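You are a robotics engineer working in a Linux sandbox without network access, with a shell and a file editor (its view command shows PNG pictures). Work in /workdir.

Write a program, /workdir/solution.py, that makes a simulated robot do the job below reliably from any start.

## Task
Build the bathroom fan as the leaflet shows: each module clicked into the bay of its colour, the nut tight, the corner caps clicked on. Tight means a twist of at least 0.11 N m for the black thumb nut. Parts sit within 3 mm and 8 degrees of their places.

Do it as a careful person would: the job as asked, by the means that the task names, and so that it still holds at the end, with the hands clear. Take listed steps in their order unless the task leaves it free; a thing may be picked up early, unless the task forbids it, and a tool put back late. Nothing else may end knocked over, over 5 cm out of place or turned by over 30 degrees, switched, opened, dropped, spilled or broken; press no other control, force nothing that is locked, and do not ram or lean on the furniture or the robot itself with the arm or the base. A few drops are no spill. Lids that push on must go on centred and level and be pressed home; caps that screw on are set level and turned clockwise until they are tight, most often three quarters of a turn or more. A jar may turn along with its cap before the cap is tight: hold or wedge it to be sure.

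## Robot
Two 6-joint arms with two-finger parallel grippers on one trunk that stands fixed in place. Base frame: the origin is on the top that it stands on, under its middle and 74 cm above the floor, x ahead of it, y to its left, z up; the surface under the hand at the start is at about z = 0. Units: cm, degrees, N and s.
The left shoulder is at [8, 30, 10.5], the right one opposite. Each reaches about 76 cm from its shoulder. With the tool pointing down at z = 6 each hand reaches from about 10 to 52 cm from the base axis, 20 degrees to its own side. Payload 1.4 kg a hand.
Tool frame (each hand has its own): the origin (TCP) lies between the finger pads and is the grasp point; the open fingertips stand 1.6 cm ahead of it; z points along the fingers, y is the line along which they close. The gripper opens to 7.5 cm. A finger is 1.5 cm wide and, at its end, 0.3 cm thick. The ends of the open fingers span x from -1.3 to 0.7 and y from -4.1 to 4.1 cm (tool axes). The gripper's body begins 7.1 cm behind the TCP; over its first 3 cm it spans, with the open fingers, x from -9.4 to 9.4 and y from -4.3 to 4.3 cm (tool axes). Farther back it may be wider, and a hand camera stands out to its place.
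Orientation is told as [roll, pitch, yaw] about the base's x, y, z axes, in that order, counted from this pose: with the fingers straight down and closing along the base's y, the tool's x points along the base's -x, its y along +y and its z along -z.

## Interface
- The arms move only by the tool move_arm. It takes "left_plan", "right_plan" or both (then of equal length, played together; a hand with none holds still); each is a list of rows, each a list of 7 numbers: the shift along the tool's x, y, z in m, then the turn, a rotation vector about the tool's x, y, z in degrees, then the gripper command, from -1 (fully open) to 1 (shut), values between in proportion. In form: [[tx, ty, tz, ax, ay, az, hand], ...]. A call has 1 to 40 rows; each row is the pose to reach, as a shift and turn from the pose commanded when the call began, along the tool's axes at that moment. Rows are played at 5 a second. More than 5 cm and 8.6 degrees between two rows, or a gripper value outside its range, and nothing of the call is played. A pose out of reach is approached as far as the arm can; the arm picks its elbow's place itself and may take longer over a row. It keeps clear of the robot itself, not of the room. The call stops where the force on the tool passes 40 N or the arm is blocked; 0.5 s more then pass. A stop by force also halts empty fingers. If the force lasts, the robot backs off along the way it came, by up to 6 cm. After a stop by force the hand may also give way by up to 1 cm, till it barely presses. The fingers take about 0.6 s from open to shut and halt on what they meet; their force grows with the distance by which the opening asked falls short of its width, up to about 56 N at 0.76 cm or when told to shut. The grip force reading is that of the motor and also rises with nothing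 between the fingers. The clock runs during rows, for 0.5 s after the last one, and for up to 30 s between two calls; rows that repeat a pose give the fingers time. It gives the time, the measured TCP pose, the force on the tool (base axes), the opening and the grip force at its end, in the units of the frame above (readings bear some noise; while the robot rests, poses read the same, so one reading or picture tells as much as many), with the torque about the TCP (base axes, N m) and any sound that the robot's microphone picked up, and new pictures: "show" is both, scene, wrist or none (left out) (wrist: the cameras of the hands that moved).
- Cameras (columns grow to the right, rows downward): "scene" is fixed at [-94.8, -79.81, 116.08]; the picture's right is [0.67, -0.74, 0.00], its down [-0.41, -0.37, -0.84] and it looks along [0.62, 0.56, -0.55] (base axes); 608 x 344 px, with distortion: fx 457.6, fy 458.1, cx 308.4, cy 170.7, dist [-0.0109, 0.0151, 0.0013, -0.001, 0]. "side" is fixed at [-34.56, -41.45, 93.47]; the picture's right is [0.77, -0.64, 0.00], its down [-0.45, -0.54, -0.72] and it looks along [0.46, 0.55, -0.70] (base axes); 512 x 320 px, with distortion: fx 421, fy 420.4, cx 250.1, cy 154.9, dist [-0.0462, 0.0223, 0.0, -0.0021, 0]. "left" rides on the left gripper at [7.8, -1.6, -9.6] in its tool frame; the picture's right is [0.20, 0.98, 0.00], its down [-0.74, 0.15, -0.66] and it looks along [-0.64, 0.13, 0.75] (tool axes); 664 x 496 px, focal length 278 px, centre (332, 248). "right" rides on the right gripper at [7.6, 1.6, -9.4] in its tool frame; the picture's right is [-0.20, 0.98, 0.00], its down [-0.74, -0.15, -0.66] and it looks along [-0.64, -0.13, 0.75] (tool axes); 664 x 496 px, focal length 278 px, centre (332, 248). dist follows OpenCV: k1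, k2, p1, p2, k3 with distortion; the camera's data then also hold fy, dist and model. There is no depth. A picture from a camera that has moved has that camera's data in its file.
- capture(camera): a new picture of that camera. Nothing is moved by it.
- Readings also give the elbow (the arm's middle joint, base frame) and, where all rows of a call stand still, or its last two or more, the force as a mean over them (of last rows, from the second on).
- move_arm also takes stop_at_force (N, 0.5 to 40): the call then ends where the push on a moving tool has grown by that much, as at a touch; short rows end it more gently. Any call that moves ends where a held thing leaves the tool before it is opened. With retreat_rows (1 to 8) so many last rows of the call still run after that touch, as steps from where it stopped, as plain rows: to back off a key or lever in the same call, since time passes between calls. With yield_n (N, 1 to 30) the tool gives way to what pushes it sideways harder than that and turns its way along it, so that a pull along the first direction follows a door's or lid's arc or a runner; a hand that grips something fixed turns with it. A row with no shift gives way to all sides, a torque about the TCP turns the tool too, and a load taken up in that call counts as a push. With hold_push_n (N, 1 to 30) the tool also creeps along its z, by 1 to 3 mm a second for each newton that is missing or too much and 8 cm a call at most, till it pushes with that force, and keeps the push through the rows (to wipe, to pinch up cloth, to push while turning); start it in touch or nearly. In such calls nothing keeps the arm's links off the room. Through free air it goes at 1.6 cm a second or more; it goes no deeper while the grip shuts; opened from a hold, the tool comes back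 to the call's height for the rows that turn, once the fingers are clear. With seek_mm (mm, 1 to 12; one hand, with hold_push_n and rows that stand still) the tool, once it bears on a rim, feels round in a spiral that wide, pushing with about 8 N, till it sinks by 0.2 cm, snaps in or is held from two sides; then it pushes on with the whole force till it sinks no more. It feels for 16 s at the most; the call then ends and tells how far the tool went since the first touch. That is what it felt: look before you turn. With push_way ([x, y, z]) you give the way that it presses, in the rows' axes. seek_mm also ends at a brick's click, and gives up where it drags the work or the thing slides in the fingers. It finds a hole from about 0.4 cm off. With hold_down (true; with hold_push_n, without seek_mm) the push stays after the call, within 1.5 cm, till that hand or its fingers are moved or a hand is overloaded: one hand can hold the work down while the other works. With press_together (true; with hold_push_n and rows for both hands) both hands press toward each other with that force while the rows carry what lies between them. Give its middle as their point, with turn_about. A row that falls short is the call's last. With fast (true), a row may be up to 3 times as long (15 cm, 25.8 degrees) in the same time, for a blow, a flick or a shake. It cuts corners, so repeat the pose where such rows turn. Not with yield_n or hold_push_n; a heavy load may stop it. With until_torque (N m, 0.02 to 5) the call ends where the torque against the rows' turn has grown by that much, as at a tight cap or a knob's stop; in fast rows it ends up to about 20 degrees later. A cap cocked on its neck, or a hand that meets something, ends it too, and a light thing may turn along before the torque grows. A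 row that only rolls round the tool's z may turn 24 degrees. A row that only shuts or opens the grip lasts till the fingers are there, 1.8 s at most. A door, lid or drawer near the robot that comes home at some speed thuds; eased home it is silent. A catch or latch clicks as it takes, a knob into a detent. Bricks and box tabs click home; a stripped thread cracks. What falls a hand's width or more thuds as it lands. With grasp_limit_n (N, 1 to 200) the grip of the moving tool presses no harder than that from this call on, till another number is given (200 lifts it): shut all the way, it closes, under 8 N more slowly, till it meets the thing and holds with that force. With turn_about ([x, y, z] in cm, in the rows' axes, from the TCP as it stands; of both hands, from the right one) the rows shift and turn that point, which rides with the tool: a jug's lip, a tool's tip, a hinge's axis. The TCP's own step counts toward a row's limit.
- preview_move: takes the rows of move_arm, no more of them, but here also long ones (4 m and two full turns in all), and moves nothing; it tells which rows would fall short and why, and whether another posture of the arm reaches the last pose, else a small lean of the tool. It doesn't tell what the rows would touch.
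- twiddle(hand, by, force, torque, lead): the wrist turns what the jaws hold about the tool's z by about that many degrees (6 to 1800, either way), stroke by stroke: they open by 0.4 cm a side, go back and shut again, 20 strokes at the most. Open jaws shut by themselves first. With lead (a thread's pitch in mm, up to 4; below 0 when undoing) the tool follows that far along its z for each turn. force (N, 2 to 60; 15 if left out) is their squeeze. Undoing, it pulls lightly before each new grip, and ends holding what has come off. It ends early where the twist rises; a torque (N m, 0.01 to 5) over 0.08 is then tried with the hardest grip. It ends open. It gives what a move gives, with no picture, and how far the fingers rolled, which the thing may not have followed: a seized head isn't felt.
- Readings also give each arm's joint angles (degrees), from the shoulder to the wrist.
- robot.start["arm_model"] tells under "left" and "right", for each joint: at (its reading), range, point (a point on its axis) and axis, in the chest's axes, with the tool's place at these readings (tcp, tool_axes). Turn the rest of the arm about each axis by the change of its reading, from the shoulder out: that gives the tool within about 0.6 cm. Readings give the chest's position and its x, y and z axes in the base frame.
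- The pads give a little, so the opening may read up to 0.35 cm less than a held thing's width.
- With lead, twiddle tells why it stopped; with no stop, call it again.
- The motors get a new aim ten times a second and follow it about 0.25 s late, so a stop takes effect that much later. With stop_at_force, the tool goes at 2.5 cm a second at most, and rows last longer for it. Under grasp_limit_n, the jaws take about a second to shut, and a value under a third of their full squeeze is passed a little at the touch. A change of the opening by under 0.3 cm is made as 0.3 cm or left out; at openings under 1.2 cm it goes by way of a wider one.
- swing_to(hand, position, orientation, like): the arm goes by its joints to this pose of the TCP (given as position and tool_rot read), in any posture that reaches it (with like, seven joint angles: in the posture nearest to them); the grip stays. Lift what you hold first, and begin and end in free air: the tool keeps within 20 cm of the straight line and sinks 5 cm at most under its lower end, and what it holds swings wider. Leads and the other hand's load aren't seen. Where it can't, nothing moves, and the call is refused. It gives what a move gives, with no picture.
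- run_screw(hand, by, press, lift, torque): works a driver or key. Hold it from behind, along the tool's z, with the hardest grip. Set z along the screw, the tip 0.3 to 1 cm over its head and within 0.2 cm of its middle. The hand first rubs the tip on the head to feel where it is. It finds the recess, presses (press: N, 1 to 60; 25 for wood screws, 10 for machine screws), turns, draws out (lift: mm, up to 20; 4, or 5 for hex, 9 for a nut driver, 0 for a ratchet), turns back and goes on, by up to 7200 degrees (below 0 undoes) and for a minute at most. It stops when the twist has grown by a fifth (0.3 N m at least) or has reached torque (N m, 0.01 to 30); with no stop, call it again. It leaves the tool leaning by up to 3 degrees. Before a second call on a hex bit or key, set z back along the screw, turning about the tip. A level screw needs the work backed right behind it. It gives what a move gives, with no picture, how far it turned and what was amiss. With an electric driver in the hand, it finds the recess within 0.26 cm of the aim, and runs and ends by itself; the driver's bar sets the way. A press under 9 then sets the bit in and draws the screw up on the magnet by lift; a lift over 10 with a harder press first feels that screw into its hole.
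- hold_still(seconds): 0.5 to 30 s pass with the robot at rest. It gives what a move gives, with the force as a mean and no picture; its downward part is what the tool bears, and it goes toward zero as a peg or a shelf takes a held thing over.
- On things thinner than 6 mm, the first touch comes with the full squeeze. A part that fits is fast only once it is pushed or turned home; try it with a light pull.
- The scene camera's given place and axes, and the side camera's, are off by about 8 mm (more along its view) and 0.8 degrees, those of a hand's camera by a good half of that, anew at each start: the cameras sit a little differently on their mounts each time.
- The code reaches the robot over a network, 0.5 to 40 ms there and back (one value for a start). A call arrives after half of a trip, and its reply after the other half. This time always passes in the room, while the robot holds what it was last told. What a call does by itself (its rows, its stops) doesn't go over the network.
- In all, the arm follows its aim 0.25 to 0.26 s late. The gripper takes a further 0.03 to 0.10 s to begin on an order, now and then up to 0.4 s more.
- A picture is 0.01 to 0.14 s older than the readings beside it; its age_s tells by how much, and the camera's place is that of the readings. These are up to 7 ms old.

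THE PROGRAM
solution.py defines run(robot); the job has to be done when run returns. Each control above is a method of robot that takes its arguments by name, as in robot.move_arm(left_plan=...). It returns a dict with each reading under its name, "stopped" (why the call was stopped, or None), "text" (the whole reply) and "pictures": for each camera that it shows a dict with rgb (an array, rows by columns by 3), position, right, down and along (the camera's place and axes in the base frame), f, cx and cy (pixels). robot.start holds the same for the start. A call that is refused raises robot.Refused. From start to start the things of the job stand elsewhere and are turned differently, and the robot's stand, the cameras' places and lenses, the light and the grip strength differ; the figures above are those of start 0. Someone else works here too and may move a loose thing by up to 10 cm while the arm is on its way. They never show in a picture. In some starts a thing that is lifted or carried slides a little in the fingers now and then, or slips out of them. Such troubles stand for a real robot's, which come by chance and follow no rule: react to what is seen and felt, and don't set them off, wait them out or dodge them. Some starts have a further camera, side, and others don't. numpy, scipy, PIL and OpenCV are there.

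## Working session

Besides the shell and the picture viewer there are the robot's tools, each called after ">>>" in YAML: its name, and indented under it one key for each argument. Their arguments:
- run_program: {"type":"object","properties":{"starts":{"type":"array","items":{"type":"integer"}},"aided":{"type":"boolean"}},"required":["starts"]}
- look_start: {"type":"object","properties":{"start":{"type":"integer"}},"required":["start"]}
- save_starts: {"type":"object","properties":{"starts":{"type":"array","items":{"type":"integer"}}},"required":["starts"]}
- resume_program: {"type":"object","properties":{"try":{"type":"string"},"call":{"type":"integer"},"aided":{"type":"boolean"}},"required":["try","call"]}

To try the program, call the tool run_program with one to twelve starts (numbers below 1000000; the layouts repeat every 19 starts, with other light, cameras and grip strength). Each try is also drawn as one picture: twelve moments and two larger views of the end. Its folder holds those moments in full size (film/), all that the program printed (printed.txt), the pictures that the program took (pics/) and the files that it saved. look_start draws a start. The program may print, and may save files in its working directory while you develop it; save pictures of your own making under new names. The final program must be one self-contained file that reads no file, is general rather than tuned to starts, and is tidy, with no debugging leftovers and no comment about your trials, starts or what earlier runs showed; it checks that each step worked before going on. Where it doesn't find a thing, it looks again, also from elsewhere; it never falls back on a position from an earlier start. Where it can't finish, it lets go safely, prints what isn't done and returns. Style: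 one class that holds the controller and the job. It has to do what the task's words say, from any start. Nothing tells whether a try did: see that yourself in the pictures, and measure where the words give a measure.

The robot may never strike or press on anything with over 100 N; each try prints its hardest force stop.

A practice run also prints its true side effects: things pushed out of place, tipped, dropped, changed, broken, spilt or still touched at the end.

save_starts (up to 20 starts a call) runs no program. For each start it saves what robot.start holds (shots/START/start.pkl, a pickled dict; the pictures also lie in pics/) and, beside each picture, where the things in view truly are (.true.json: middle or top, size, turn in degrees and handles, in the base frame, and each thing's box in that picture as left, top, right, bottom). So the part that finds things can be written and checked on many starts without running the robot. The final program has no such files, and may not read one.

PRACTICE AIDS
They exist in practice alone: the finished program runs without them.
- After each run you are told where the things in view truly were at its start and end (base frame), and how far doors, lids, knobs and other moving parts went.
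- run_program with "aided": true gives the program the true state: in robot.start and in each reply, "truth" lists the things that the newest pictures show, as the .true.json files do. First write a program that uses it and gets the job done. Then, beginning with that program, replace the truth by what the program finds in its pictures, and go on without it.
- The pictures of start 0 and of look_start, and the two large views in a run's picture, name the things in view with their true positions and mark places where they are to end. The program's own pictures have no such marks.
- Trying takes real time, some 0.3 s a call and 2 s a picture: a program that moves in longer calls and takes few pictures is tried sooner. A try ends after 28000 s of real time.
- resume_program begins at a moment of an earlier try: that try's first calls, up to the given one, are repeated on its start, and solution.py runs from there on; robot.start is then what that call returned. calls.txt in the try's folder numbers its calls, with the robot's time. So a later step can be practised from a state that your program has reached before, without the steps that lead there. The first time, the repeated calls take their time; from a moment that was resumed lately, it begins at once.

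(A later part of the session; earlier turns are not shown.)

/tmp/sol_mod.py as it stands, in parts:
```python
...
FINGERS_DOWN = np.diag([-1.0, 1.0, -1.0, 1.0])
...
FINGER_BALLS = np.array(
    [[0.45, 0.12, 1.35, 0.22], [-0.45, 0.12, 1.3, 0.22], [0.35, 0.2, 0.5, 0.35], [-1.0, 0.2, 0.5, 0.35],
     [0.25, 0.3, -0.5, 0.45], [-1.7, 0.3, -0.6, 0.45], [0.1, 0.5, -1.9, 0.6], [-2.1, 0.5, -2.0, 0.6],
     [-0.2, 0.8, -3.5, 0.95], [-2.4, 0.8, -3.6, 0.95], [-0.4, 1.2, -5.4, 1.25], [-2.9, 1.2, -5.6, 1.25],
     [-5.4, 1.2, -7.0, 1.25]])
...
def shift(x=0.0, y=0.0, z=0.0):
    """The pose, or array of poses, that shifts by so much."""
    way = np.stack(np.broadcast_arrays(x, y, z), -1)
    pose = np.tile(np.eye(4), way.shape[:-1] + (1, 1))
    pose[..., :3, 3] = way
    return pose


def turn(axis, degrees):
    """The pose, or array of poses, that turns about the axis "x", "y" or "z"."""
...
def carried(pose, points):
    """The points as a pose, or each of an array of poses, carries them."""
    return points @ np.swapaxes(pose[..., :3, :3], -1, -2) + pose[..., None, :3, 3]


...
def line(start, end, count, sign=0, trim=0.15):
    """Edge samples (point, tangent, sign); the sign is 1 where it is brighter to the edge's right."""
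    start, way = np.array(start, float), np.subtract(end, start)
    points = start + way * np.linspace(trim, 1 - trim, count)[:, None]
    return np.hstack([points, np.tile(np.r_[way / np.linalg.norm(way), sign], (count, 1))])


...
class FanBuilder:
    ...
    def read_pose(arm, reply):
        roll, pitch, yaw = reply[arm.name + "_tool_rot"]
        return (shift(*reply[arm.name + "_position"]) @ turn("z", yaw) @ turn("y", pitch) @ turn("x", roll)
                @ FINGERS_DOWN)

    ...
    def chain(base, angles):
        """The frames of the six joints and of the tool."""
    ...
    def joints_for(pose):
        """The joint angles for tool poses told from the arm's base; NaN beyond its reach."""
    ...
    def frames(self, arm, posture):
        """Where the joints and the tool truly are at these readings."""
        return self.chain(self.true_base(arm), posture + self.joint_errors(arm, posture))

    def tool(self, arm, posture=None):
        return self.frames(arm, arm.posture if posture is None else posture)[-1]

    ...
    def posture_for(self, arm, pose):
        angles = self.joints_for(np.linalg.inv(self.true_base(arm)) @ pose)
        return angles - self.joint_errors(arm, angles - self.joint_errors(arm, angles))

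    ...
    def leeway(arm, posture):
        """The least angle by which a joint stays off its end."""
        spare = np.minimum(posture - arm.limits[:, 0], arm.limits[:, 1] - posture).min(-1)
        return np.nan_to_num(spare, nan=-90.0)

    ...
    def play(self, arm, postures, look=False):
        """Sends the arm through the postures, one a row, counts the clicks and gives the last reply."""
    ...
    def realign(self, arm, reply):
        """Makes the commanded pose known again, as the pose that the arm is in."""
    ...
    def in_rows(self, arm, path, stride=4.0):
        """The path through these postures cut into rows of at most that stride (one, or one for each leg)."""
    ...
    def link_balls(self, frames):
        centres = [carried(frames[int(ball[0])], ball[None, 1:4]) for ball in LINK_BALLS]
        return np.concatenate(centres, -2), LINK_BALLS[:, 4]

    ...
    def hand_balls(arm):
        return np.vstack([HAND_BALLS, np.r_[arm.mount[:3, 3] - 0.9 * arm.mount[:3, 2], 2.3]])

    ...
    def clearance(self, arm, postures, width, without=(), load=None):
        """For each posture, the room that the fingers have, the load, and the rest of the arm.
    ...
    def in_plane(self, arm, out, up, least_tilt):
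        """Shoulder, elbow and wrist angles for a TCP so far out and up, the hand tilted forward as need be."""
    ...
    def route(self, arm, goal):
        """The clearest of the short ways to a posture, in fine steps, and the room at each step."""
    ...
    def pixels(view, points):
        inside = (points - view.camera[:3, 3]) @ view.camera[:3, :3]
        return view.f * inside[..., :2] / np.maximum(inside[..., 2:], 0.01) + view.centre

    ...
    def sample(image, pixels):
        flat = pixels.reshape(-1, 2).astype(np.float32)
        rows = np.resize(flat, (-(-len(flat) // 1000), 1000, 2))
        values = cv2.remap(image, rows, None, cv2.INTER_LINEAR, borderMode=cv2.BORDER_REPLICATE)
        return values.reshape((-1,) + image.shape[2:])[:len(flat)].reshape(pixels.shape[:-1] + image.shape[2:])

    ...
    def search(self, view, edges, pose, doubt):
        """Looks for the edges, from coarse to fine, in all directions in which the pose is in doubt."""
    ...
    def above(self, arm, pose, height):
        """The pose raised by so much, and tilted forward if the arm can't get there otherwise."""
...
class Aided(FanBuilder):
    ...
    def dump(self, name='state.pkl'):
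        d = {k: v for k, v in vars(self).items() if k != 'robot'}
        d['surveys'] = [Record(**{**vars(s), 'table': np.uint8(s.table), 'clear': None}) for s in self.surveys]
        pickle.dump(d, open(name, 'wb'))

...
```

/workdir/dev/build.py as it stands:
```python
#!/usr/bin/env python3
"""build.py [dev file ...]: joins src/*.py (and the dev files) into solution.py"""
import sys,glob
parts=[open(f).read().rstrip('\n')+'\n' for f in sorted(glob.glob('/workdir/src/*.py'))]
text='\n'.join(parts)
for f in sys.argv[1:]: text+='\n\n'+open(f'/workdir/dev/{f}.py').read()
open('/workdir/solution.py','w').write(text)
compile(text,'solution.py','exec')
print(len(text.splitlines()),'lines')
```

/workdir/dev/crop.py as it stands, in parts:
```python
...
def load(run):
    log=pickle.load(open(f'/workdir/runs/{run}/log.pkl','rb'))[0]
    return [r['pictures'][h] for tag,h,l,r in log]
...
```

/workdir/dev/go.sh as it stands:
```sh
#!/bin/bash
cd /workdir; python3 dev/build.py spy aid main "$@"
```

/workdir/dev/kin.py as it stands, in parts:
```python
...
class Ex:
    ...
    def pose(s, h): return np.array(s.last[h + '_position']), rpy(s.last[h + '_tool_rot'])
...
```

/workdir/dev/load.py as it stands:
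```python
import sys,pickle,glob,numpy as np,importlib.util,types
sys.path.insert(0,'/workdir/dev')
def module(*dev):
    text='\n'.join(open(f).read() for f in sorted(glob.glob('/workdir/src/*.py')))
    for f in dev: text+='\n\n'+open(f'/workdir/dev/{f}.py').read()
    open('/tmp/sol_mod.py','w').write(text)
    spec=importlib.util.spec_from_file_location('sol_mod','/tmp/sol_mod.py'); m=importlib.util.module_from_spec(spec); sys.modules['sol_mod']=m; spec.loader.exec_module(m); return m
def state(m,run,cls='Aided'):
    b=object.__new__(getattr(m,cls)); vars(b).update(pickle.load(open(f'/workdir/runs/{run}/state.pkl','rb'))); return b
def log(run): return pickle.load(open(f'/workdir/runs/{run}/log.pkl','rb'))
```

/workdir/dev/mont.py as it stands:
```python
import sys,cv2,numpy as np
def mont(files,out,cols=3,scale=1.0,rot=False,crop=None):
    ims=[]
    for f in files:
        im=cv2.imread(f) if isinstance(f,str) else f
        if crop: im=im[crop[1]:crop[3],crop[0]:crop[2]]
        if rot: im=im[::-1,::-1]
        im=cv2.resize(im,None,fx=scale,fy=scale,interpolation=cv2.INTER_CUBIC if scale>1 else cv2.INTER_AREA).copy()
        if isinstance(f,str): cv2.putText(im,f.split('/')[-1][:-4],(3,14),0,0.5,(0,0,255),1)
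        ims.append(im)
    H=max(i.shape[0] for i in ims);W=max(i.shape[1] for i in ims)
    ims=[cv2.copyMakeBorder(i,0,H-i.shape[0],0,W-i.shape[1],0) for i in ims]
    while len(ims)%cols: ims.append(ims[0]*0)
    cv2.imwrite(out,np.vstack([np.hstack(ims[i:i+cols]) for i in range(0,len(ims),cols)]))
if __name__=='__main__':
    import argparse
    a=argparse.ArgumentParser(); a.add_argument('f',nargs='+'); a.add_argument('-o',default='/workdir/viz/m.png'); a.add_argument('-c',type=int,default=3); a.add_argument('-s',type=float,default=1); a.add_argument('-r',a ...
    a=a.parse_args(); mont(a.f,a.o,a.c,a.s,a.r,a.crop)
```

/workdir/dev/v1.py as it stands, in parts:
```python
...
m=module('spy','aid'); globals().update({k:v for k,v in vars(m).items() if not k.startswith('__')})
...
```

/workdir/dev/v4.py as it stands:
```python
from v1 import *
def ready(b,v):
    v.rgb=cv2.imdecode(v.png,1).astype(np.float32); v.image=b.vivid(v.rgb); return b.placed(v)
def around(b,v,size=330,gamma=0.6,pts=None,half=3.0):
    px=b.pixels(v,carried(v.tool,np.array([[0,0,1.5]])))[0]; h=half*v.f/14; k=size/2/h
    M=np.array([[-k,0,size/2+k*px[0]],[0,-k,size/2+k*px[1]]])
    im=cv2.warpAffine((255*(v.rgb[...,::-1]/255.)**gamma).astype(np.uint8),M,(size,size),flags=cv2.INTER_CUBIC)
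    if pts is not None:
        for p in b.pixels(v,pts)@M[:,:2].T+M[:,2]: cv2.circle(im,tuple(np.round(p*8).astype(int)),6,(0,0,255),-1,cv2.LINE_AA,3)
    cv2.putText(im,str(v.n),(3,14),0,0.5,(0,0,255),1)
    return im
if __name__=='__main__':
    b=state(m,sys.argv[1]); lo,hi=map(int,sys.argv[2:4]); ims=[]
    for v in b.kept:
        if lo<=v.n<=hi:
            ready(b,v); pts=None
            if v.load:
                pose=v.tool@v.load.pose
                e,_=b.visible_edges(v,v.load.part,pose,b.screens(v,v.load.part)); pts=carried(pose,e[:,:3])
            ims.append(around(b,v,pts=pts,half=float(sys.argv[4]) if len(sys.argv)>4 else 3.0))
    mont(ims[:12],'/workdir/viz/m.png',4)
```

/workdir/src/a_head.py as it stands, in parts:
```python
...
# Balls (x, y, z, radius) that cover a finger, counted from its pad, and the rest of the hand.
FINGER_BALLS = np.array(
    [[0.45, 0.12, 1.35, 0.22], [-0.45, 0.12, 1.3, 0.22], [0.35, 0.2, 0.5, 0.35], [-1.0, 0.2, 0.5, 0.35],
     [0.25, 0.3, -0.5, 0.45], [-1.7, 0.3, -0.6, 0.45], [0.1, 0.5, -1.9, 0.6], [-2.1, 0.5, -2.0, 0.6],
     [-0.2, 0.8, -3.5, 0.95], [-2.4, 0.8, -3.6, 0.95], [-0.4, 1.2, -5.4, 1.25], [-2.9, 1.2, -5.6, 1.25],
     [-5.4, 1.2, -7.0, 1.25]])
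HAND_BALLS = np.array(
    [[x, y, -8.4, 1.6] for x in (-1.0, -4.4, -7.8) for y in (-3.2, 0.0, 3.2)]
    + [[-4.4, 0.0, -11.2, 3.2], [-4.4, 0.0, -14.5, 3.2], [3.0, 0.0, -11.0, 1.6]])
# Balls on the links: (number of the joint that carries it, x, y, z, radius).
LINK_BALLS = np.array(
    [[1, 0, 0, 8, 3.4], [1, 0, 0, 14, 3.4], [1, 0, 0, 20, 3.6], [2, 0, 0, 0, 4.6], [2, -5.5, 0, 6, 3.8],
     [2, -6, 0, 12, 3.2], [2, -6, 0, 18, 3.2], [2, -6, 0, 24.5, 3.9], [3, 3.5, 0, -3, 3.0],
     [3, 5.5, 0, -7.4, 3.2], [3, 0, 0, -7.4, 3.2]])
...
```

```bash
cd /workdir/dev; cat > v6.py <<'EOF'
from v1 import *
b=state(m,'023_start1'); ims=[]
for rgb,cam,f,c,T in pickle.load(open('/workdir/runs/023_start1/hand.pkl','rb')):
    v=Record(camera=cam,f=f*2,centre=c*2+0.5)
    im=cv2.resize((255*(rgb[...,::-1]/255.)**0.6).astype(np.uint8),None,fx=2,fy=2,interpolation=cv2.INTER_CUBIC)
    fb=FINGER_BALLS+[0,3.75,0,0]; balls=np.vstack([fb,fb*[1,-1,1,1],b.hand_balls(b.arms[1])])
    P=carried(T,balls[:,:3])
    for p,q,r in zip(b.pixels(v,P),P,balls[:,3]):
        cv2.circle(im,tuple(p.round().astype(int)),int(r*v.f/((q-cam[:3,3])@cam[:3,2])),(0,255,255),1)
    ims.append(im[::-1,::-1][:700,300:1000])
mont(ims,'/workdir/viz/m.png',3,0.65)
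EOF
python3 v6.py
```

```text
(no output)
```

View /workdir/viz/m.png

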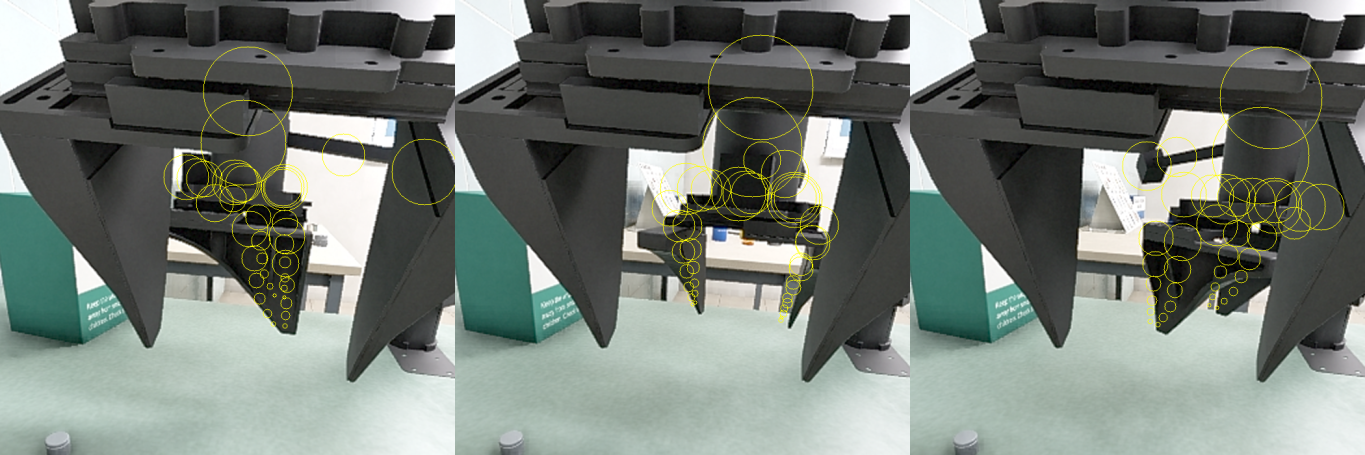

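```bash
cd /workdir/dev; cat > v6.py <<'EOF'
from v1 import *
b=state(m,'023_start1'); ims=[]
H=pickle.load(open('/workdir/runs/023_start1/hand.pkl','rb'))
for (rgb,cam,f,c,T),axis,plane,off in ((H[0],1,3.9,(0.75,0,0.2)),(H[1],0,0.6,(0,0.55,0.2))):
    v=Record(camera=cam,f=f,centre=c)
    k=30; u,z=np.meshgrid(np.arange(-12*k,10*k)/k,np.arange(-16*k,3*k)/k)
    eye=np.linalg.solve(T,cam[:,3])[:3]; print(eye)
    P=np.zeros(u.shape+(3,)); P[...,1-axis]=u; P[...,axis]=plane*(np.sign(eye[axis]) if axis==1 else 1); P[...,2]=z
    im=b.sample((255*(rgb[...,::-1]/255.)**0.55).astype(np.uint8),b.pixels(v,carried(T,(P+off).reshape(-1,3))).reshape(u.shape+(2,))).copy()
    for g in range(-16,11,2):
        cv2.line(im,((g+12)*k,0),((g+12)*k,2000),(0,255,255) if g else (0,0,255),1); cv2.line(im,(0,(g+16)*k),(2000,(g+16)*k),(0,255,255) if g else (0,0,255),1)
    ims.append(im)
mont(ims,'/workdir/viz/m.png',2)
EOF
python3 v6.py
```

```text
[-1.29 29.72 -8.36]
[-30.05   3.29  -8.86]
```

View /workdir/viz/m.png

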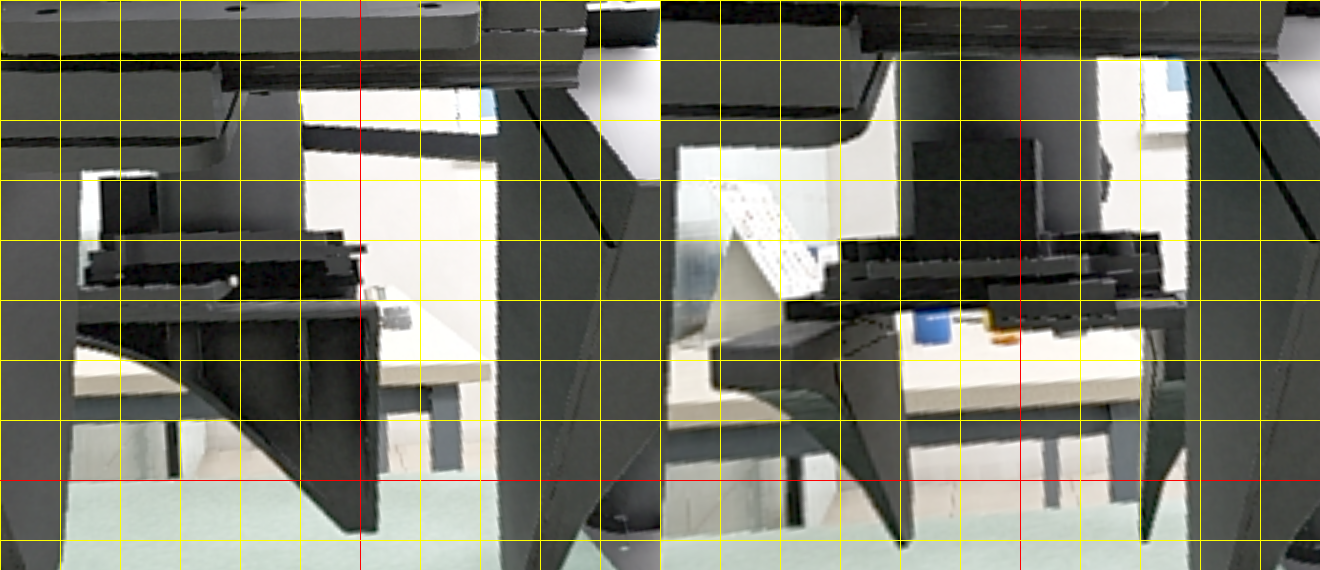

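```bash
cd /workdir; awk '/^#438 =====/{f=1} /^#496/{f=0} f' runs/022_start5/dev.txt | grep -v "housing q\|stops so far: 1$" | awk '!/black q/ || NR<22' | cut -c1-230; cd dev; python3 v4.py 022_start5 455 492 4
```

```text
#438 ===== pick black left cost 7.0 tilt 10 w 1.8 t=754 [48.69  4.98] -> [41.28  3.33  7.4 ]
#440 black q1.00 n17 off -0.27 -0.06 -0.03 0.0 -0.0 2.5
#443 black q0.00 not in view
Setback: the black part isn't where it was
#447 survey left [-35.  30.  55.  82.   8.  22.] cam [29.  7. 24.] miss ['black']
#449 survey left [-21.  52.  36.  77. -11.  39.] cam [42.  5. 19.] miss ['black']
#449 black q0.69 n27 off -0.65 -0.38 0.00 0.0 0.0 -21.7
#449 black q0.76 n37 off 0.07 -0.03 -0.05 0.1 0.0 38.5
#449 black q0.76 n37 off 0.07 -0.03 -0.05 0.1 0.0 8.6
#449 black q0.76 n37 off 0.07 -0.03 -0.05 0.1 -0.0 -21.2
#449 black q0.67 n26 off -0.65 -0.38 0.01 0.0 0.0 37.8
#449 black q0.69 n27 off -0.65 -0.38 0.01 0.0 0.0 8.1
   FOUND black q0.76 err [ 0.07 -0.03] z -0.05 yaw err 1.2
#449 ===== pick black left cost 6.9 tilt 25 w 2.9 t=772 [48.52  4.83] -> [41.28  3.33  7.4 ]
#452 black q0.98 n46 off -0.13 -0.23 -0.10 0.1 0.1 -1.9
#455 black q0.88 n46 off 0.00 0.03 -0.11 0.1 -0.0 0.6
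#456 black q0.83 n43 off -0.03 -0.04 -0.07 0.1 -0.1 0.3
#457 black q0.83 n43 off 0.00 -0.03 -0.04 0.1 -0.1 -0.1
#459 black q0.88 n30 off -0.04 -0.00 -0.01 0.3 0.0 0.4
#459 black q0.97 n31 off 0.02 0.08 0.01 5.1 -2.0 0.3
#462 black q1.00 n70 off -0.00 0.00 -0.00 0.0 0.2 -0.0
#464   bear black h0.15 F2 c0.0 -> Fz 5 at [ 0.19 -0.3   0.39] ('true h 0.5', -180.0, 5)
#465   rim correction [ 0.07 -0.02 -0.12]
#468   bear black h0.15 F2 c0.0 -> Fz 3 at [-0.02 -0.03  0.07] ('true h 0.1', 180.0, 6)
#469   bear black h0.00 F9 c0.0 -> Fz 9 at [ 0.1  -0.01 -0.12] ('true h 0.0', 180.0, 6)
#470   bear black h0.00 F14 c0.0 -> Fz 14 at [ 0.21 -0.07 -0.25] ('true h 0.0', 180.0, 6)
#471   bear black h0.00 F19 c0.0 -> Fz 19 at [ 0.39 -0.08 -0.36] ('true h 0.0', -180.0, 6)
#472   bear black h0.00 F25 c0.0 -> Fz 24 at [ 0.51 -0.29 -0.9 ] ('true h 0.0', -180.0, 6)
#476   bear black h0.15 F2 c0.0 -> Fz 2 at [0.04 0.   0.11] ('true h 0.1', -180.0, 6)
#477   bear black h0.00 F3 c0.0 -> Fz 4 at [0.01 0.02 0.01] ('true h 0.0', -180.0, 7)
#478   bear black h0.00 F9 c0.0 -> Fz 9 at [ 0.07 -0.02 -0.11] ('true h 0.0', -180.0, 6)
#479   bear black h0.00 F14 c0.0 -> Fz 14 at [ 0.21 -0.07 -0.26] ('true h 0.0', -180.0, 7)
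#480   bear black h0.00 F19 c0.0 -> Fz 20 at [ 0.36 -0.07 -0.33] ('true h 0.0', -180.0, 6)
#481   bear black h0.00 F25 c0.0 -> Fz 23 at [ 0.58 -0.25 -0.95] ('true h 0.0', -179.0, 6)
  #490 move_arm: stops so far: 1 | stopped in row 17 (left hand): the arm was blocked (hand on something outside); the commanded pose is now the measured one
Setback: the black part isn't held as it should be
Setback: the black part isn't held as it should be
Setback: the black part isn't held as it should be
Setback: the black part isn't held as it should be
Setback: the black part isn't held as it should be
Setback: the black part isn't held as it should be
Setback: the black part isn't held as it should be
STUCK the black part couldn't be put in
```

View /workdir/viz/m.png

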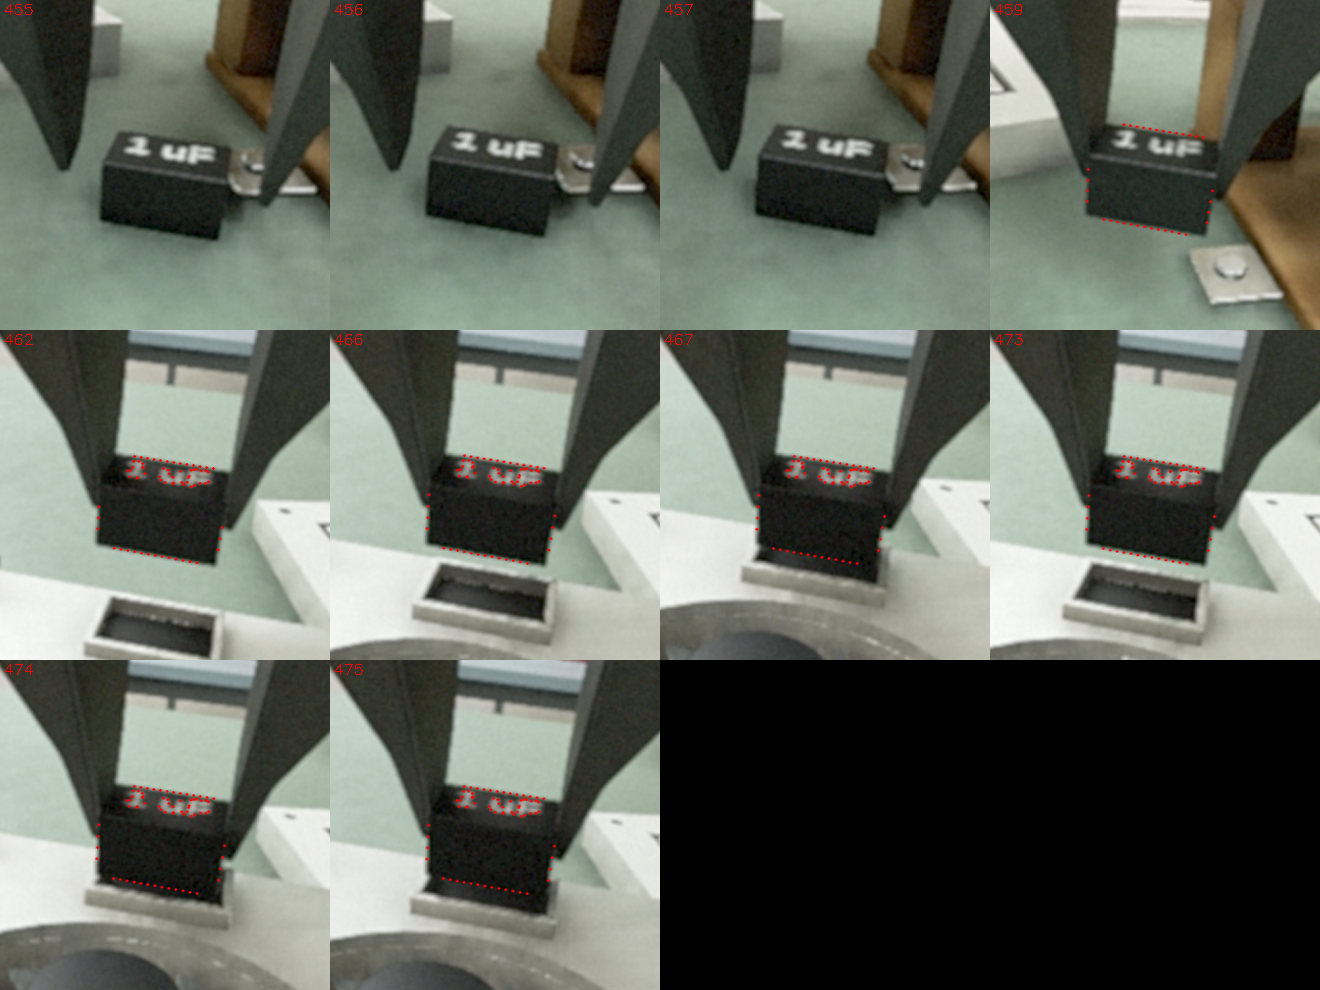

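```bash
cd /workdir/dev; python3 - <<'EOF'
from load import *
L=log('022_start5')
for n in range(480,497):
    r=L[n][2]
    T={t['name']:t for t in r.get('truth') or []}
    f=lambda k:(T[k]['centre'],T[k]['tilt']) if k in T else None
    rows=list(L[n][1].values())[0]
    print(n,L[n][0][:4],len(rows),r.get('left_position'),r.get('left_tool_rot'),r.get('left_width'),r.get('left_force'),f('black capacitor'),f('fan housing'))
EOF
python3 - <<'EOF'
import sys; sys.path.insert(0,'/workdir/dev')
from v1 import *
b=state(m,'022_start3'); L=log('022_start3'); arm=b.arms[0]
p=b.joints_for(np.linalg.inv(arm.base)@b.read_pose(arm,L[460][2])); arm.command=arm.posture=p
print(p,b.tool(arm)[:3,3],vars(b.clearance(arm,p[None],3,[arm.load.part],arm.load)))
goal=b.housing.pose@arm.load.part.seat
h=b.above(arm,goal@np.linalg.inv(arm.load.pose),3.5); g=b.posture_for(arm,h); print(g,vars(b.clearance(arm,g[None],3,[arm.load.part],arm.load)))
print(b.route(arm,g) is not None, [L[n][0] for n in range(460,470)]); print(L[461][2]['text'][:300])
EOF
```

```text
480 move 17 [40.21, 3.57, 9.43] [2.8, -30.1, -4.6] 2.78 [0.5, 0.6, 19.9] ([41.0, 3.5, 8.3], 6) ([34.9, 3.5, 5.9], 0)
481 move 19 [40.03, 3.73, 8.83] [3.2, -28.9, -4.6] 2.78 [0.0, 0.4, 23.2] ([41.0, 3.5, 8.3], 6) ([34.9, 3.5, 5.9], 0)
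482 move 39 [40.54, 3.47, 9.88] [2.3, -30.9, -3.9] 2.78 [1.6, -1.5, 2.3] ([41.0, 3.5, 8.4], 6) ([34.9, 3.5, 5.9], 0)
483 move 2 [40.54, 3.47, 9.85] [2.3, -30.8, -3.9] 3.78 [0.7, -0.3, 1.6] ([41.1, 3.5, 8.4], 0) ([34.9, 3.5, 5.9], 0)
484 move 5 [40.57, 3.43, 14.1] [2.1, -30.9, -3.9] 3.78 [-1.1, 1.0, -0.5] ([41.1, 3.5, 8.4], 0) ([34.9, 3.5, 5.9], 0)
485 move 2 [40.58, 3.44, 14.1] [2.1, -30.9, -3.9] 0.0 [-0.1, 0.8, -2.1] ([41.1, 3.5, 8.4], 0) ([34.9, 3.5, 5.9], 0)
486 move 11 [40.44, 3.43, 11.36] [2.8, -29.3, -4.4] 0.0 [-2.5, 1.2, -0.7] ([41.1, 3.5, 8.4], 0) ([34.9, 3.5, 5.9], 0)
487 move 27 [39.79, 3.58, 10.48] [3.3, -27.4, -5.1] 0.0 [0.3, -1.7, 15.2] ([41.0, 3.5, 8.4], 13) ([34.9, 3.5, 5.9], 0)
488 move 20 [39.15, 3.7, 9.97] [4.0, -25.7, -5.7] 0.0 [-2.1, -0.3, 20.4] ([40.9, 3.5, 8.5], 30) ([35.0, 3.5, 5.9], 0)
489 move 20 [38.83, 3.85, 9.29] [4.7, -24.4, -6.1] 0.0 [-3.0, 0.9, 25.6] ([40.9, 3.5, 8.5], 33) ([35.0, 3.5, 5.9], 0)
490 move 18 [39.4, 3.58, 10.31] [3.9, -26.7, -5.8] 0.0 [0.2, 0.5, 1.1] ([41.2, 3.5, 8.5], 20) ([35.1, 3.5, 5.9], 0)
491 move 4 [39.84, 3.45, 12.52] [3.6, -26.3, -5.4] 0.0 [-3.6, 2.8, -1.6] ([41.2, 3.5, 8.5], 20) ([35.1, 3.5, 5.9], 0)
492 move 2 [39.87, 3.48, 12.53] [3.7, -26.4, -5.3] 4.0 [-2.1, 1.8, -0.4] ([41.2, 3.5, 8.5], 20) ([35.1, 3.5, 5.9], 0)
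493 move 13 [39.88, 3.51, 9.12] [2.5, -28.5, -5.0] 4.0 [-3.9, 2.1, 0.1] ([41.2, 3.5, 8.5], 20) ([35.1, 3.5, 5.9], 0)
494 move 2 [39.96, 3.58, 9.13] [2.5, -28.5, -4.9] 3.36 [-0.9, 0.2, 2.1] ([41.2, 3.5, 8.5], 20) ([35.1, 3.5, 5.9], 0)
495 move 13 [39.89, 3.61, 9.7] [3.2, -26.6, -4.8] 3.36 [-1.1, 1.3, -4.1] ([41.1, 3.7, 9.0], 21) ([35.1, 3.6, 6.3], 2)
496 move 5 [39.67, 3.62, 11.69] [4.1, -24.0, -5.1] 3.36 [-2.0, 3.2, -5.5] ([40.7, 3.6, 11.1], 29) ([35.1, 3.6, 7.5], 10)
[-22.32  35.17  77.86  74.59   0.22 -74.82] [45.08 18.44  4.2 ] {'fingers': array([3.38]), 'body': array([4.41]), 'all': array([1.77]), 'wary': array([1.27])}
[ 13.98  -6.66 109.88  83.6   -0.06  74.15] {'fingers': array([4.33]), 'body': array([9.68]), 'all': array([3.5]), 'wary': array([7.15])}
True ['move_arm', 'preview_move', 'move_arm', 'preview_move', 'move_arm', 'preview_move', 'move_arm', 'preview_move', 'move_arm', 'preview_move']
left hand would fall short: row 35, 36, 37 (row 35: joint 6 at its end (1 is at the shoulder); short by 0.3 cm and 146.0 degrees; another posture of the arm reaches the last pose)
```

```bash
cd /workdir; cat > dev/ex13.py <<'EOF'
import re
def main(b, spy):
    L, R = b.arms
    for arm in b.arms:
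        b.realign(arm, spy.start)
    for arm in b.arms:
        p = np.r_[arm.home, b.in_plane(arm, 23.0, 31.0, 0.0), 0, 0]
        b.play(arm, b.in_rows(arm, [arm.command, p], 2.0) + [p])
    p = np.r_[-20, b.in_plane(L, 25.0, 14.0, 0.0), 0, 0]
    b.play(L, b.in_rows(L, [L.command, p], 2.0) + [p])
    rng = np.random.default_rng(1); out = []; arm = L
    while len(out) < 520:
        mode = ('base', 'mast', 'other')[(len(out) > 260) + (len(out) > 400)]
        roll, tilt, z = rng.uniform(-112, 112), rng.uniform(-25, 30), rng.choice([rng.uniform(1, 5), rng.uniform(5, 22)], p=[0.7, 0.3])
        if mode == 'base':
            bearing = np.full(28, rng.uniform(-120, 90)); r = np.linspace(20, 3.8, 28)
        elif mode == 'mast':
            bearing = np.linspace(-55, -105, 28); r = np.full(28, rng.uniform(14, 42))
        else:
            bearing = np.linspace(-40, -85, 28); r = np.full(28, rng.uniform(42, 60)); tilt = rng.uniform(15, 50); roll *= 0.4
        poses = L.base @ turn('z', bearing) @ shift(r, 0, z - L.base[2, 3]) @ turn('z', roll) @ turn('y', -tilt) @ FINGERS_DOWN
        P = b.joints_for(np.linalg.inv(L.base) @ poses)
        P = P[np.cumprod(b.leeway(L, P) > 2.5) > 0]
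        if len(P) < 8: continue
        P = np.vstack([np.linspace(L.command, P[0], 13)[1:-1], P])
        rows = np.linalg.inv(b.chain(arm.base, arm.command)[-1]) @ b.chain(arm.base, P)[-1]
        spins = Rotation.from_matrix(rows[:, :3, :3]).as_rotvec(degrees=True)
        if np.linalg.norm(spins, axis=1).max() > 170: continue
        try:
            text = spy.robot.preview_move(left_plan=np.c_[rows[:, :3, 3] / 100, spins, np.full(len(rows), arm.grip)].tolist())['text']
        except spy.Refused as e:
            text = 'REFUSED'
        out.append((mode, P, text))
    pickle.dump(out, open('probe.pkl', 'wb'))
    print('ok')
EOF
dev/go.sh ex13
```

```text
1868 lines
```

>>> run_program:
  starts: [0]

```text
start 0: the program ran to its end; ended at 32 s after 525 calls; force stops 0; side effects: none; picture: runs/024_start0/film.png
truly, at the start (base frame, cm): fan motor middle [15.5, 42.9, 3.6], turned 175.0 degrees; grey impeller middle [20.5, 63.3, 1.2], turned 104.0 degrees; fan grille middle [32.7, 47.2, 1.9], turned -83.0 degrees; green timer module middle [18.1, -9.2, 0.9], turned -92.0 degrees; orange terminal block middle [30.6, 6.7, 0.9], turned 16.0 degrees; black capacitor middle [11.6, 6.5, 0.9], turned -110.0 degrees; blue damp sensor middle [29.2, -12.7, 0.9], turned -71.0 degrees; black thumb nut middle [7.8, 16.1, 0.7], turned 176.0 degrees; grey corner cap middle [18.1, 6.4, 0.7], turned -106.0 degrees; grey corner cap middle [26.0, 1.7, 0.7], turned 71.0 degrees; grey corner cap middle [30.5, 2.7, 0.7], turned -82.0 degrees; grey corner cap middle [28.5, 11.9, 0.7], turned 161.0 degrees; fan carton middle [52.0, -27.0, 8.5], turned -99.0 degrees; fan housing middle [26.5, 25.0, 5.9], turned -90.0 degrees; leaflet middle [57.6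, 18.7, 13.3], turned -103.0 degrees
truly, at the end (base frame, cm): fan motor middle [15.5, 42.9, 3.6], turned 175.0 degrees; grey impeller middle [20.5, 63.3, 1.2], turned 104.0 degrees; fan grille middle [32.7, 47.2, 1.9], turned -83.0 degrees; green timer module middle [18.1, -9.2, 0.9], turned -92.0 degrees; orange terminal block middle [30.6, 6.7, 0.9], turned 16.0 degrees; black capacitor middle [11.6, 6.5, 0.9], turned -110.0 degrees; blue damp sensor middle [29.2, -12.7, 0.9], turned -71.0 degrees; black thumb nut middle [7.8, 16.1, 0.7], turned 176.0 degrees; grey corner cap middle [18.1, 6.4, 0.7], turned -106.0 degrees; grey corner cap middle [26.0, 1.7, 0.7], turned 71.0 degrees; grey corner cap middle [30.5, 2.7, 0.7], turned -82.0 degrees; grey corner cap middle [28.5, 11.9, 0.7], turned 161.0 degrees; fan housing middle [26.5, 25.0, 5.9], turned -90.0 degrees; leaflet middle [57.6, 18.7, 13.3], turned -103.0 degrees; fan carton middle [52.0, -27.0, 8.5], turned -99.0 degrees
ok
```

```bash
cd /workdir; python3 - <<'EOF'
s=open('src/a_head.py').read()
a=s.index('FINGER_BALLS = np.array('); b=s.index('# Balls on the links')
s=s[:a]+'''FINGER_BALLS = np.array(
    [[0.45, 0.12, 1.35, 0.22], [-0.45, 0.12, 1.3, 0.22], [0.35, 0.2, 0.5, 0.35], [-1.15, 0.2, 0.4, 0.35],
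     [0.25, 0.3, -0.5, 0.45], [-1.9, 0.25, -0.55, 0.45], [0.1, 0.5, -1.9, 0.6], [-2.8, 0.3, -1.35, 0.5],
     [-3.6, 0.35, -2.15, 0.6], [-0.2, 0.8, -3.5, 0.95], [-4.85, 0.5, -3.3, 0.75], [-6.3, 0.7, -4.45, 0.9],
     [-0.3, 1.3, -5.4, 1.25], [-3.0, 1.2, -5.4, 1.25], [-5.6, 1.2, -5.6, 1.25], [-8.5, 1.3, -5.7, 1.25]])
HAND_BALLS = np.array(
    [[x, y, -7.6, 1.6] for x in (-1.0, -4.4, -7.8) for y in (-3.4, 0.0, 3.4)]
    + [[-4.4, 0.0, -11.2, 3.2], [-4.4, 0.0, -14.5, 3.2], [-7.4, 0.0, -9.6, 1.8], [3.0, 0.0, -11.0, 1.6]])
'''+s[b:]
open('src/a_head.py','w').write(s)
EOF
cd dev; cat > v7.py <<'EOF'
from v1 import *
import re,collections
b=state(m,'024_start0'); arm=b.arms[0]
D=pickle.load(open('/workdir/runs/024_start0/probe.pkl','rb'))
print(collections.Counter((d[0],(re.search(r'\(row \d+: ([^;]*)',d[2]) or [0,d[2][:30]])[1]) for d in D))
def balls(P):
    fr=b.frames(arm,P); f=FINGER_BALLS+[0,3.75,0,0]; on=np.vstack([f,f*[1,-1,1,1],b.hand_balls(arm)])
    l,ls=b.link_balls(fr)
    return np.concatenate([carried(fr[-1],on[:,:3]),l],1),np.r_[on[:,3],ls]
data=[]
for mode,P,text in D:
    mm=re.search(r'\(row (\d+): the arm would meet',text)
    if 'REFUSED' in text or 'fall short' in text and not mm: continue
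    k=int(mm[1])-1 if mm else None
    if k is not None and k<=11: continue
    data.append((mode,P,k,text))
if __name__=='__main__':
  for mode in ('base','mast','other'):
    rows=[]
    for md,P,k,text in data:
        if md!=mode or k is None: continue
        C,S=balls((P[k]+P[k-1])[None]/2); C=C[0]
        if mode=='base':
            n=len(S)-len(LINK_BALLS)
            d=np.hypot(*(C[:n,:2]-arm.base[:2,3]).T)-S[:n]; own=(np.linalg.norm(C[:n,None]-C[None,n:n+3],axis=-1)-S[:n,None]-S[n:n+3]).min(1)
            d2=np.where(C[:n,2]<14,d,99); j=d2.argmin(); rows.append((d2[j],j,C[j,2],own.min(),P[k][5],P[k][0]))
        elif mode=='mast':
            d=np.hypot(*(C[:,:2]-[0,0]).T)-S; j=d.argmin(); rows.append((d[j],j,*C[j],S[j]))
        else:
            o=b.arms[1]; fr=b.frames(o,o.posture); l,ls=b.link_balls(fr); f=FINGER_BALLS+[0,3.75,0,0]; on=np.vstack([f,f*[1,-1,1,1],b.hand_balls(o)])
            O=np.vstack([l,carried(fr[-1],on[:,:3]),o.base[:3,3]-[0,0,3]]); OS=np.r_[ls,on[:,3],4.6]
            d=np.linalg.norm(C[:,None]-O,axis=-1)-S[:,None]-OS; j,i=np.unravel_index(d.argmin(),d.shape); rows.append((d.min(),j,i,*C[j]))
    R=np.array(rows); print(mode,len(R),'pct',np.percentile(R[:,0],[0,5,25,50,75,95,100]))
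    print(R[np.argsort(R[:,0])][::max(1,len(R)//14)].round(1))
EOF
python3 v7.py
```

```text
Counter({('base', "the arm would meet the robot's body"): 240, ('mast', "the arm would meet the robot's body"): 116, ('other', "the arm would meet the robot's body"): 44, ('other', 'every row is in reach'): 38, ('other', 'the arm would meet the other arm'): 37, ('mast', 'every row is in reach'): 24, ('base', 'every row is in reach'): 21})
base 208 pct [ 3.88  4.62  5.89  6.66  8.56 10.87 16.06]
[[  3.9  45.   13.6   2.4 -33.   -6.9]
 [  4.8  45.   12.7   3.8 -40.1  -8.8]
 [  5.1  45.   12.3   4.3 -36.8 -51. ]
 [  5.5  45.   13.5   2.5 -17.9 -31.5]
 [  6.   45.   11.7   4.7  -5.3  -2. ]
 [  6.2  28.    9.1   7.  -54.7  15.1]
 [  6.4  12.   12.    6.5  50.6  52.6]
 [  6.6  28.    8.9   8.2 -85.7  55.6]
 [  6.8  29.    9.7   7.9 -81.6  32. ]
 [  6.9  12.    9.6   7.2 101.3 -37.4]
 [  7.2  45.    7.7   8.4  39.6 -95.3]
 [  8.5   0.    3.1   1.   11.7  47.1]
 [  9.3  12.   10.2   8.9  62.9 -57. ]
 [ 10.   28.    9.3   6.2 -44.9  64.9]
 [ 10.9   0.    2.4   1.5   8.8  84.2]]
mast 115 pct [-2.46 -1.36  0.23  2.53  3.91  6.37 12.24]
[[-2.5 51.   0.   0.7 32.5  3.2]
 [-1.2 52.  -0.9 -1.8 31.7  3.2]
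 [-0.5 51.  -2.6 -0.7 31.6  3.2]
 [-0.1 52.   2.5 -1.9 30.2  3.2]
 [ 0.3 51.   3.1  1.6 33.3  3.2]
 [ 0.7 45.   2.6  1.6 11.3  2.3]
 [ 1.5 31.   2.6 -0.9 12.3  1.2]
 [ 2.5 31.   3.3 -1.8 10.1  1.2]
 [ 2.9 28.   3.4  2.4  9.8  1.2]
 [ 3.2 31.   3.3 -3.   8.5  1.2]
 [ 3.6 28.   4.4  2.1  9.3  1.2]
 [ 4.  29.   5.1  1.2  6.6  1.2]
 [ 4.5 45.  -0.3  6.8 13.9  2.3]
 [ 5.3 12.   4.1 -5.2  7.2  1.2]
 [10.9 45.   4.7 12.3 12.8  2.3]]
other 81 pct [ 0.21  1.44  2.4   3.04  4.24  6.8  12.08]
[[  0.2  31.    0.    7.2 -25.7  17.9]
 [  1.5  28.   57.   13.  -27.7   7.1]
 [  1.8  31.   57.    9.7 -24.2  11. ]
 [  2.2  29.   57.   13.8 -28.2   8.4]
 [  2.4  28.   57.   11.3 -23.8   9.1]
 [  2.6  31.   57.   10.  -23.9  11.7]
 [  2.8  30.   57.   11.8 -25.4  12. ]
 [  2.8  29.   57.   11.7 -24.5  11.1]
 [  3.   28.   57.   14.7 -28.7   9.1]
 [  3.1  30.   57.   12.4 -25.1  11.5]
 [  3.4  31.   57.   13.6 -26.3  11.3]
 [  3.8  30.   57.   12.9 -23.8  10.2]
 [  4.2  31.   57.   11.6 -22.5  11.2]
 [  5.3  31.   57.    9.  -21.   13.2]
 [  6.1  26.   57.    8.2 -18.9   9.1]
 [  6.6  26.   57.    6.6 -18.2   8.9]
 [ 12.1  31.   57.   15.1 -15.1  11.6]]
```

```bash
cd /workdir/dev; cat > v8.py <<'EOF'
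from v7 import *
from scipy.optimize import least_squares
B=np.array([(P[k]+P[k-1])/2 for md,P,k,t in data if k is not None and 'other arm' not in t])
Fr=np.vstack([P[11:(k or len(P)):3] for md,P,k,t in data])
CB,S=balls(B); CF,_=balls(Fr); n=len(S)-len(LINK_BALLS)
def dist(x,C,detail=False):
    R1,T1,hx,hy,Tp,R2,T2,x2,mx0,mx1,my1,R3,cam,R1b,T1b,px=x
    S2=S.copy(); S2[45]=cam
    def blk(rows,C):
        out=[]
        for X,Y,hx,hy,r,top in rows:
            u,v=np.abs(C[...,0]-X)-hx,np.abs(C[...,1]-Y)-hy
            be=np.hypot(np.maximum(u,0),np.maximum(v,0))+np.minimum(np.maximum(u,v),0)-r; ab=C[...,2]-top
            out.append(np.hypot(np.maximum(be,0),np.maximum(ab,0))+np.minimum(np.maximum(be,ab),0))
        return out
    d=blk([(6,30,0,0,R1,T1),(6,-30,0,0,R1,T1),(6,30,0,0,R1b,T1b),(6,-30,0,0,R1b,T1b),(6+px,30,hx,hy,0,Tp),(6+px,-30,hx,hy,0,Tp),(x2,0,0,0,R2,T2)],C)
    for k in (0,2,4): d[k][:,n:]=99
    t=(C[...,2]-8)/24; d.append(np.hypot(C[...,0]-(mx0+t*(mx1-mx0)),C[...,1]-t*my1)-R3)
    d=np.array(d)-S2
    return d if detail else d.min((0,2))
x0=np.array([6.5,10,5,11,2,6,7,0,0,-3,0,4,1.5,4.6,14,0])
f=lambda x:np.r_[dist(x,CB),np.minimum(dist(x,CF),0)*0.7,(x-x0)*0.05]
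r=least_squares(f,x0,loss='soft_l1',f_scale=0.3); print(dict(zip('R1,T1,hx,hy,Tp,R2,T2,x2,mx0,mx1,my1,R3,cam,R1b,T1b,px'.split(','),r.x.round(1))))
e=dist(r.x,CB); print('boundary',np.percentile(e,[0,2,10,25,50,75,90,98,100]),'free',np.percentile(dist(r.x,CF),[0,0.1,1,5]))
D=dist(r.x,CB,True)
for i in np.r_[np.argsort(e)[:8],np.argsort(e)[-22:]]:
    p,j=np.unravel_index(D[:,i].argmin(),D[:,i].shape); print('%.1f'%e[i],p,j,CB[i,j].round(1),B[i].round())
EOF
python3 v8.py
```

```text
Counter({('base', "the arm would meet the robot's body"): 240, ('mast', "the arm would meet the robot's body"): 116, ('other', "the arm would meet the robot's body"): 44, ('other', 'every row is in reach'): 38, ('other', 'the arm would meet the other arm'): 37, ('mast', 'every row is in reach'): 24, ('base', 'every row is in reach'): 21})
{'R1': np.float64(6.5), 'T1': np.float64(11.2), 'hx': np.float64(4.2), 'hy': np.float64(10.5), 'Tp': np.float64(5.8), 'R2': np.float64(5.5), 'T2': np.float64(5.4), 'x2': np.float64(-0.3), 'mx0': np.float64(0.7), 'mx1': np.float64(-8.8), 'my1': np.float64(0.7), 'R3': np.float64(2.3), 'cam': np.float64(1.3), 'R1b': np.float64(5.6), 'T1b': np.float64(14.7), 'px': np.float64(-0.8)}
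boundary [-2.33 -1.36 -0.5  -0.26  0.03  0.32  0.59  0.91  3.66] free [-2.07 -1.38 -0.25  0.44]
-2.3 0 0 [10.4 30.4  1.4] [  1. -15. 147.  65.  -6.  18.]
-2.2 0 0 [10.5 29.9  1.4] [ -8. -18. 148.  65.  -5.  19.]
-1.9 0 0 [10.5 28.3  3.6] [-21. -12. 141.  71.  -7.  18.]
-1.8 0 0 [10.9 30.   2.9] [-11. -17. 144.  69.  -5.  16.]
-1.7 0 0 [10.8 31.4  0.1] [ 44.  -6. 147.  60. -11.  27.]
-1.6 0 0 [11.1 29.8  0.8] [ 22.  -9. 147.  62. -11.  28.]
-1.6 0 28 [12.  29.   6.3] [-42. -15. 152.  58.  18. -49.]
-1.4 0 0 [10.7 32.4  2.6] [ 10. -25. 146.  68.  -3.  16.]
0.7 6 45 [ 4.7 -5.6  5.2] [-85.  22. 106.  14.  18.  22.]
0.7 6 45 [ 6.7 -2.9  4.2] [-84.  18. 115.   3.   7.   7.]
0.7 6 45 [ 4.2 -6.   5. ] [-85.  21. 108.  16.  25.  30.]
0.8 1 31 [ 10.9 -23.1  11.6] [-74.  35.  94.   5. -20. -19.]
0.8 7 39 [ 4.   2.2 10.4] [-89.   1. 126.  53.   1. -51.]
0.8 5 17 [  7.  -18.5   2.6] [-83.  20. 113.   1.  -6.  -5.]
0.8 7 31 [2.2 4.  8.9] [-92. -13. 138.  52.   1.  22.]
0.8 7 31 [ 2.2 -4.   8.8] [-89.  27.  92.  63.   6. -73.]
0.8 5 25 [ 10.5 -18.1   4.4] [-79.  29. 102.   7.   1.   1.]
0.8 1 31 [ 13.7 -26.3  11.7] [-80.  35.  96.   2.   9.   9.]
0.9 5 28 [ 10.6 -22.2   7.6] [-81.  46.  63.  51.  14.  33.]
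0.9 0 28 [13.1 34.8 11.6] [ 47. -26. 139.  70.   2. -30.]
0.9 4 9 [ 6.8 17.7  5.8] [-79. -11. 139.  55.  -5.  50.]
0.9 2 45 [13.6 28.4 13.5] [-31.  -5. 137.  57.   3. -18.]
0.9 2 22 [ 4.2 23.2 15.3] [-65. -55. 131.  83.  -8. -20.]
0.9 2 45 [ 8.7 36.  16.7] [ 29. -12. 136.  67.   5. -23.]
0.9 0 0 [10.7 24.   3.6] [-48. -14. 139.  68.  -6.  26.]
1.0 2 45 [ 7.6 37.2 16.1] [ 55.  -2. 134.  67.   6. -18.]
1.1 2 45 [13.8 31.7 13.2] [ 10.   2. 135.  58.   2.  -9.]
1.4 7 45 [ 3.1 -3.9  9.7] [-87.  11. 109.  24.  30.  35.]
2.8 2 45 [ 8.5 30.7 18.8] [ 17. -31. 132.  71.  -1.  -9.]
3.7 0 20 [16.1 33.  12.1] [ 38. -40. 132.  76.  -2.  -8.]
```

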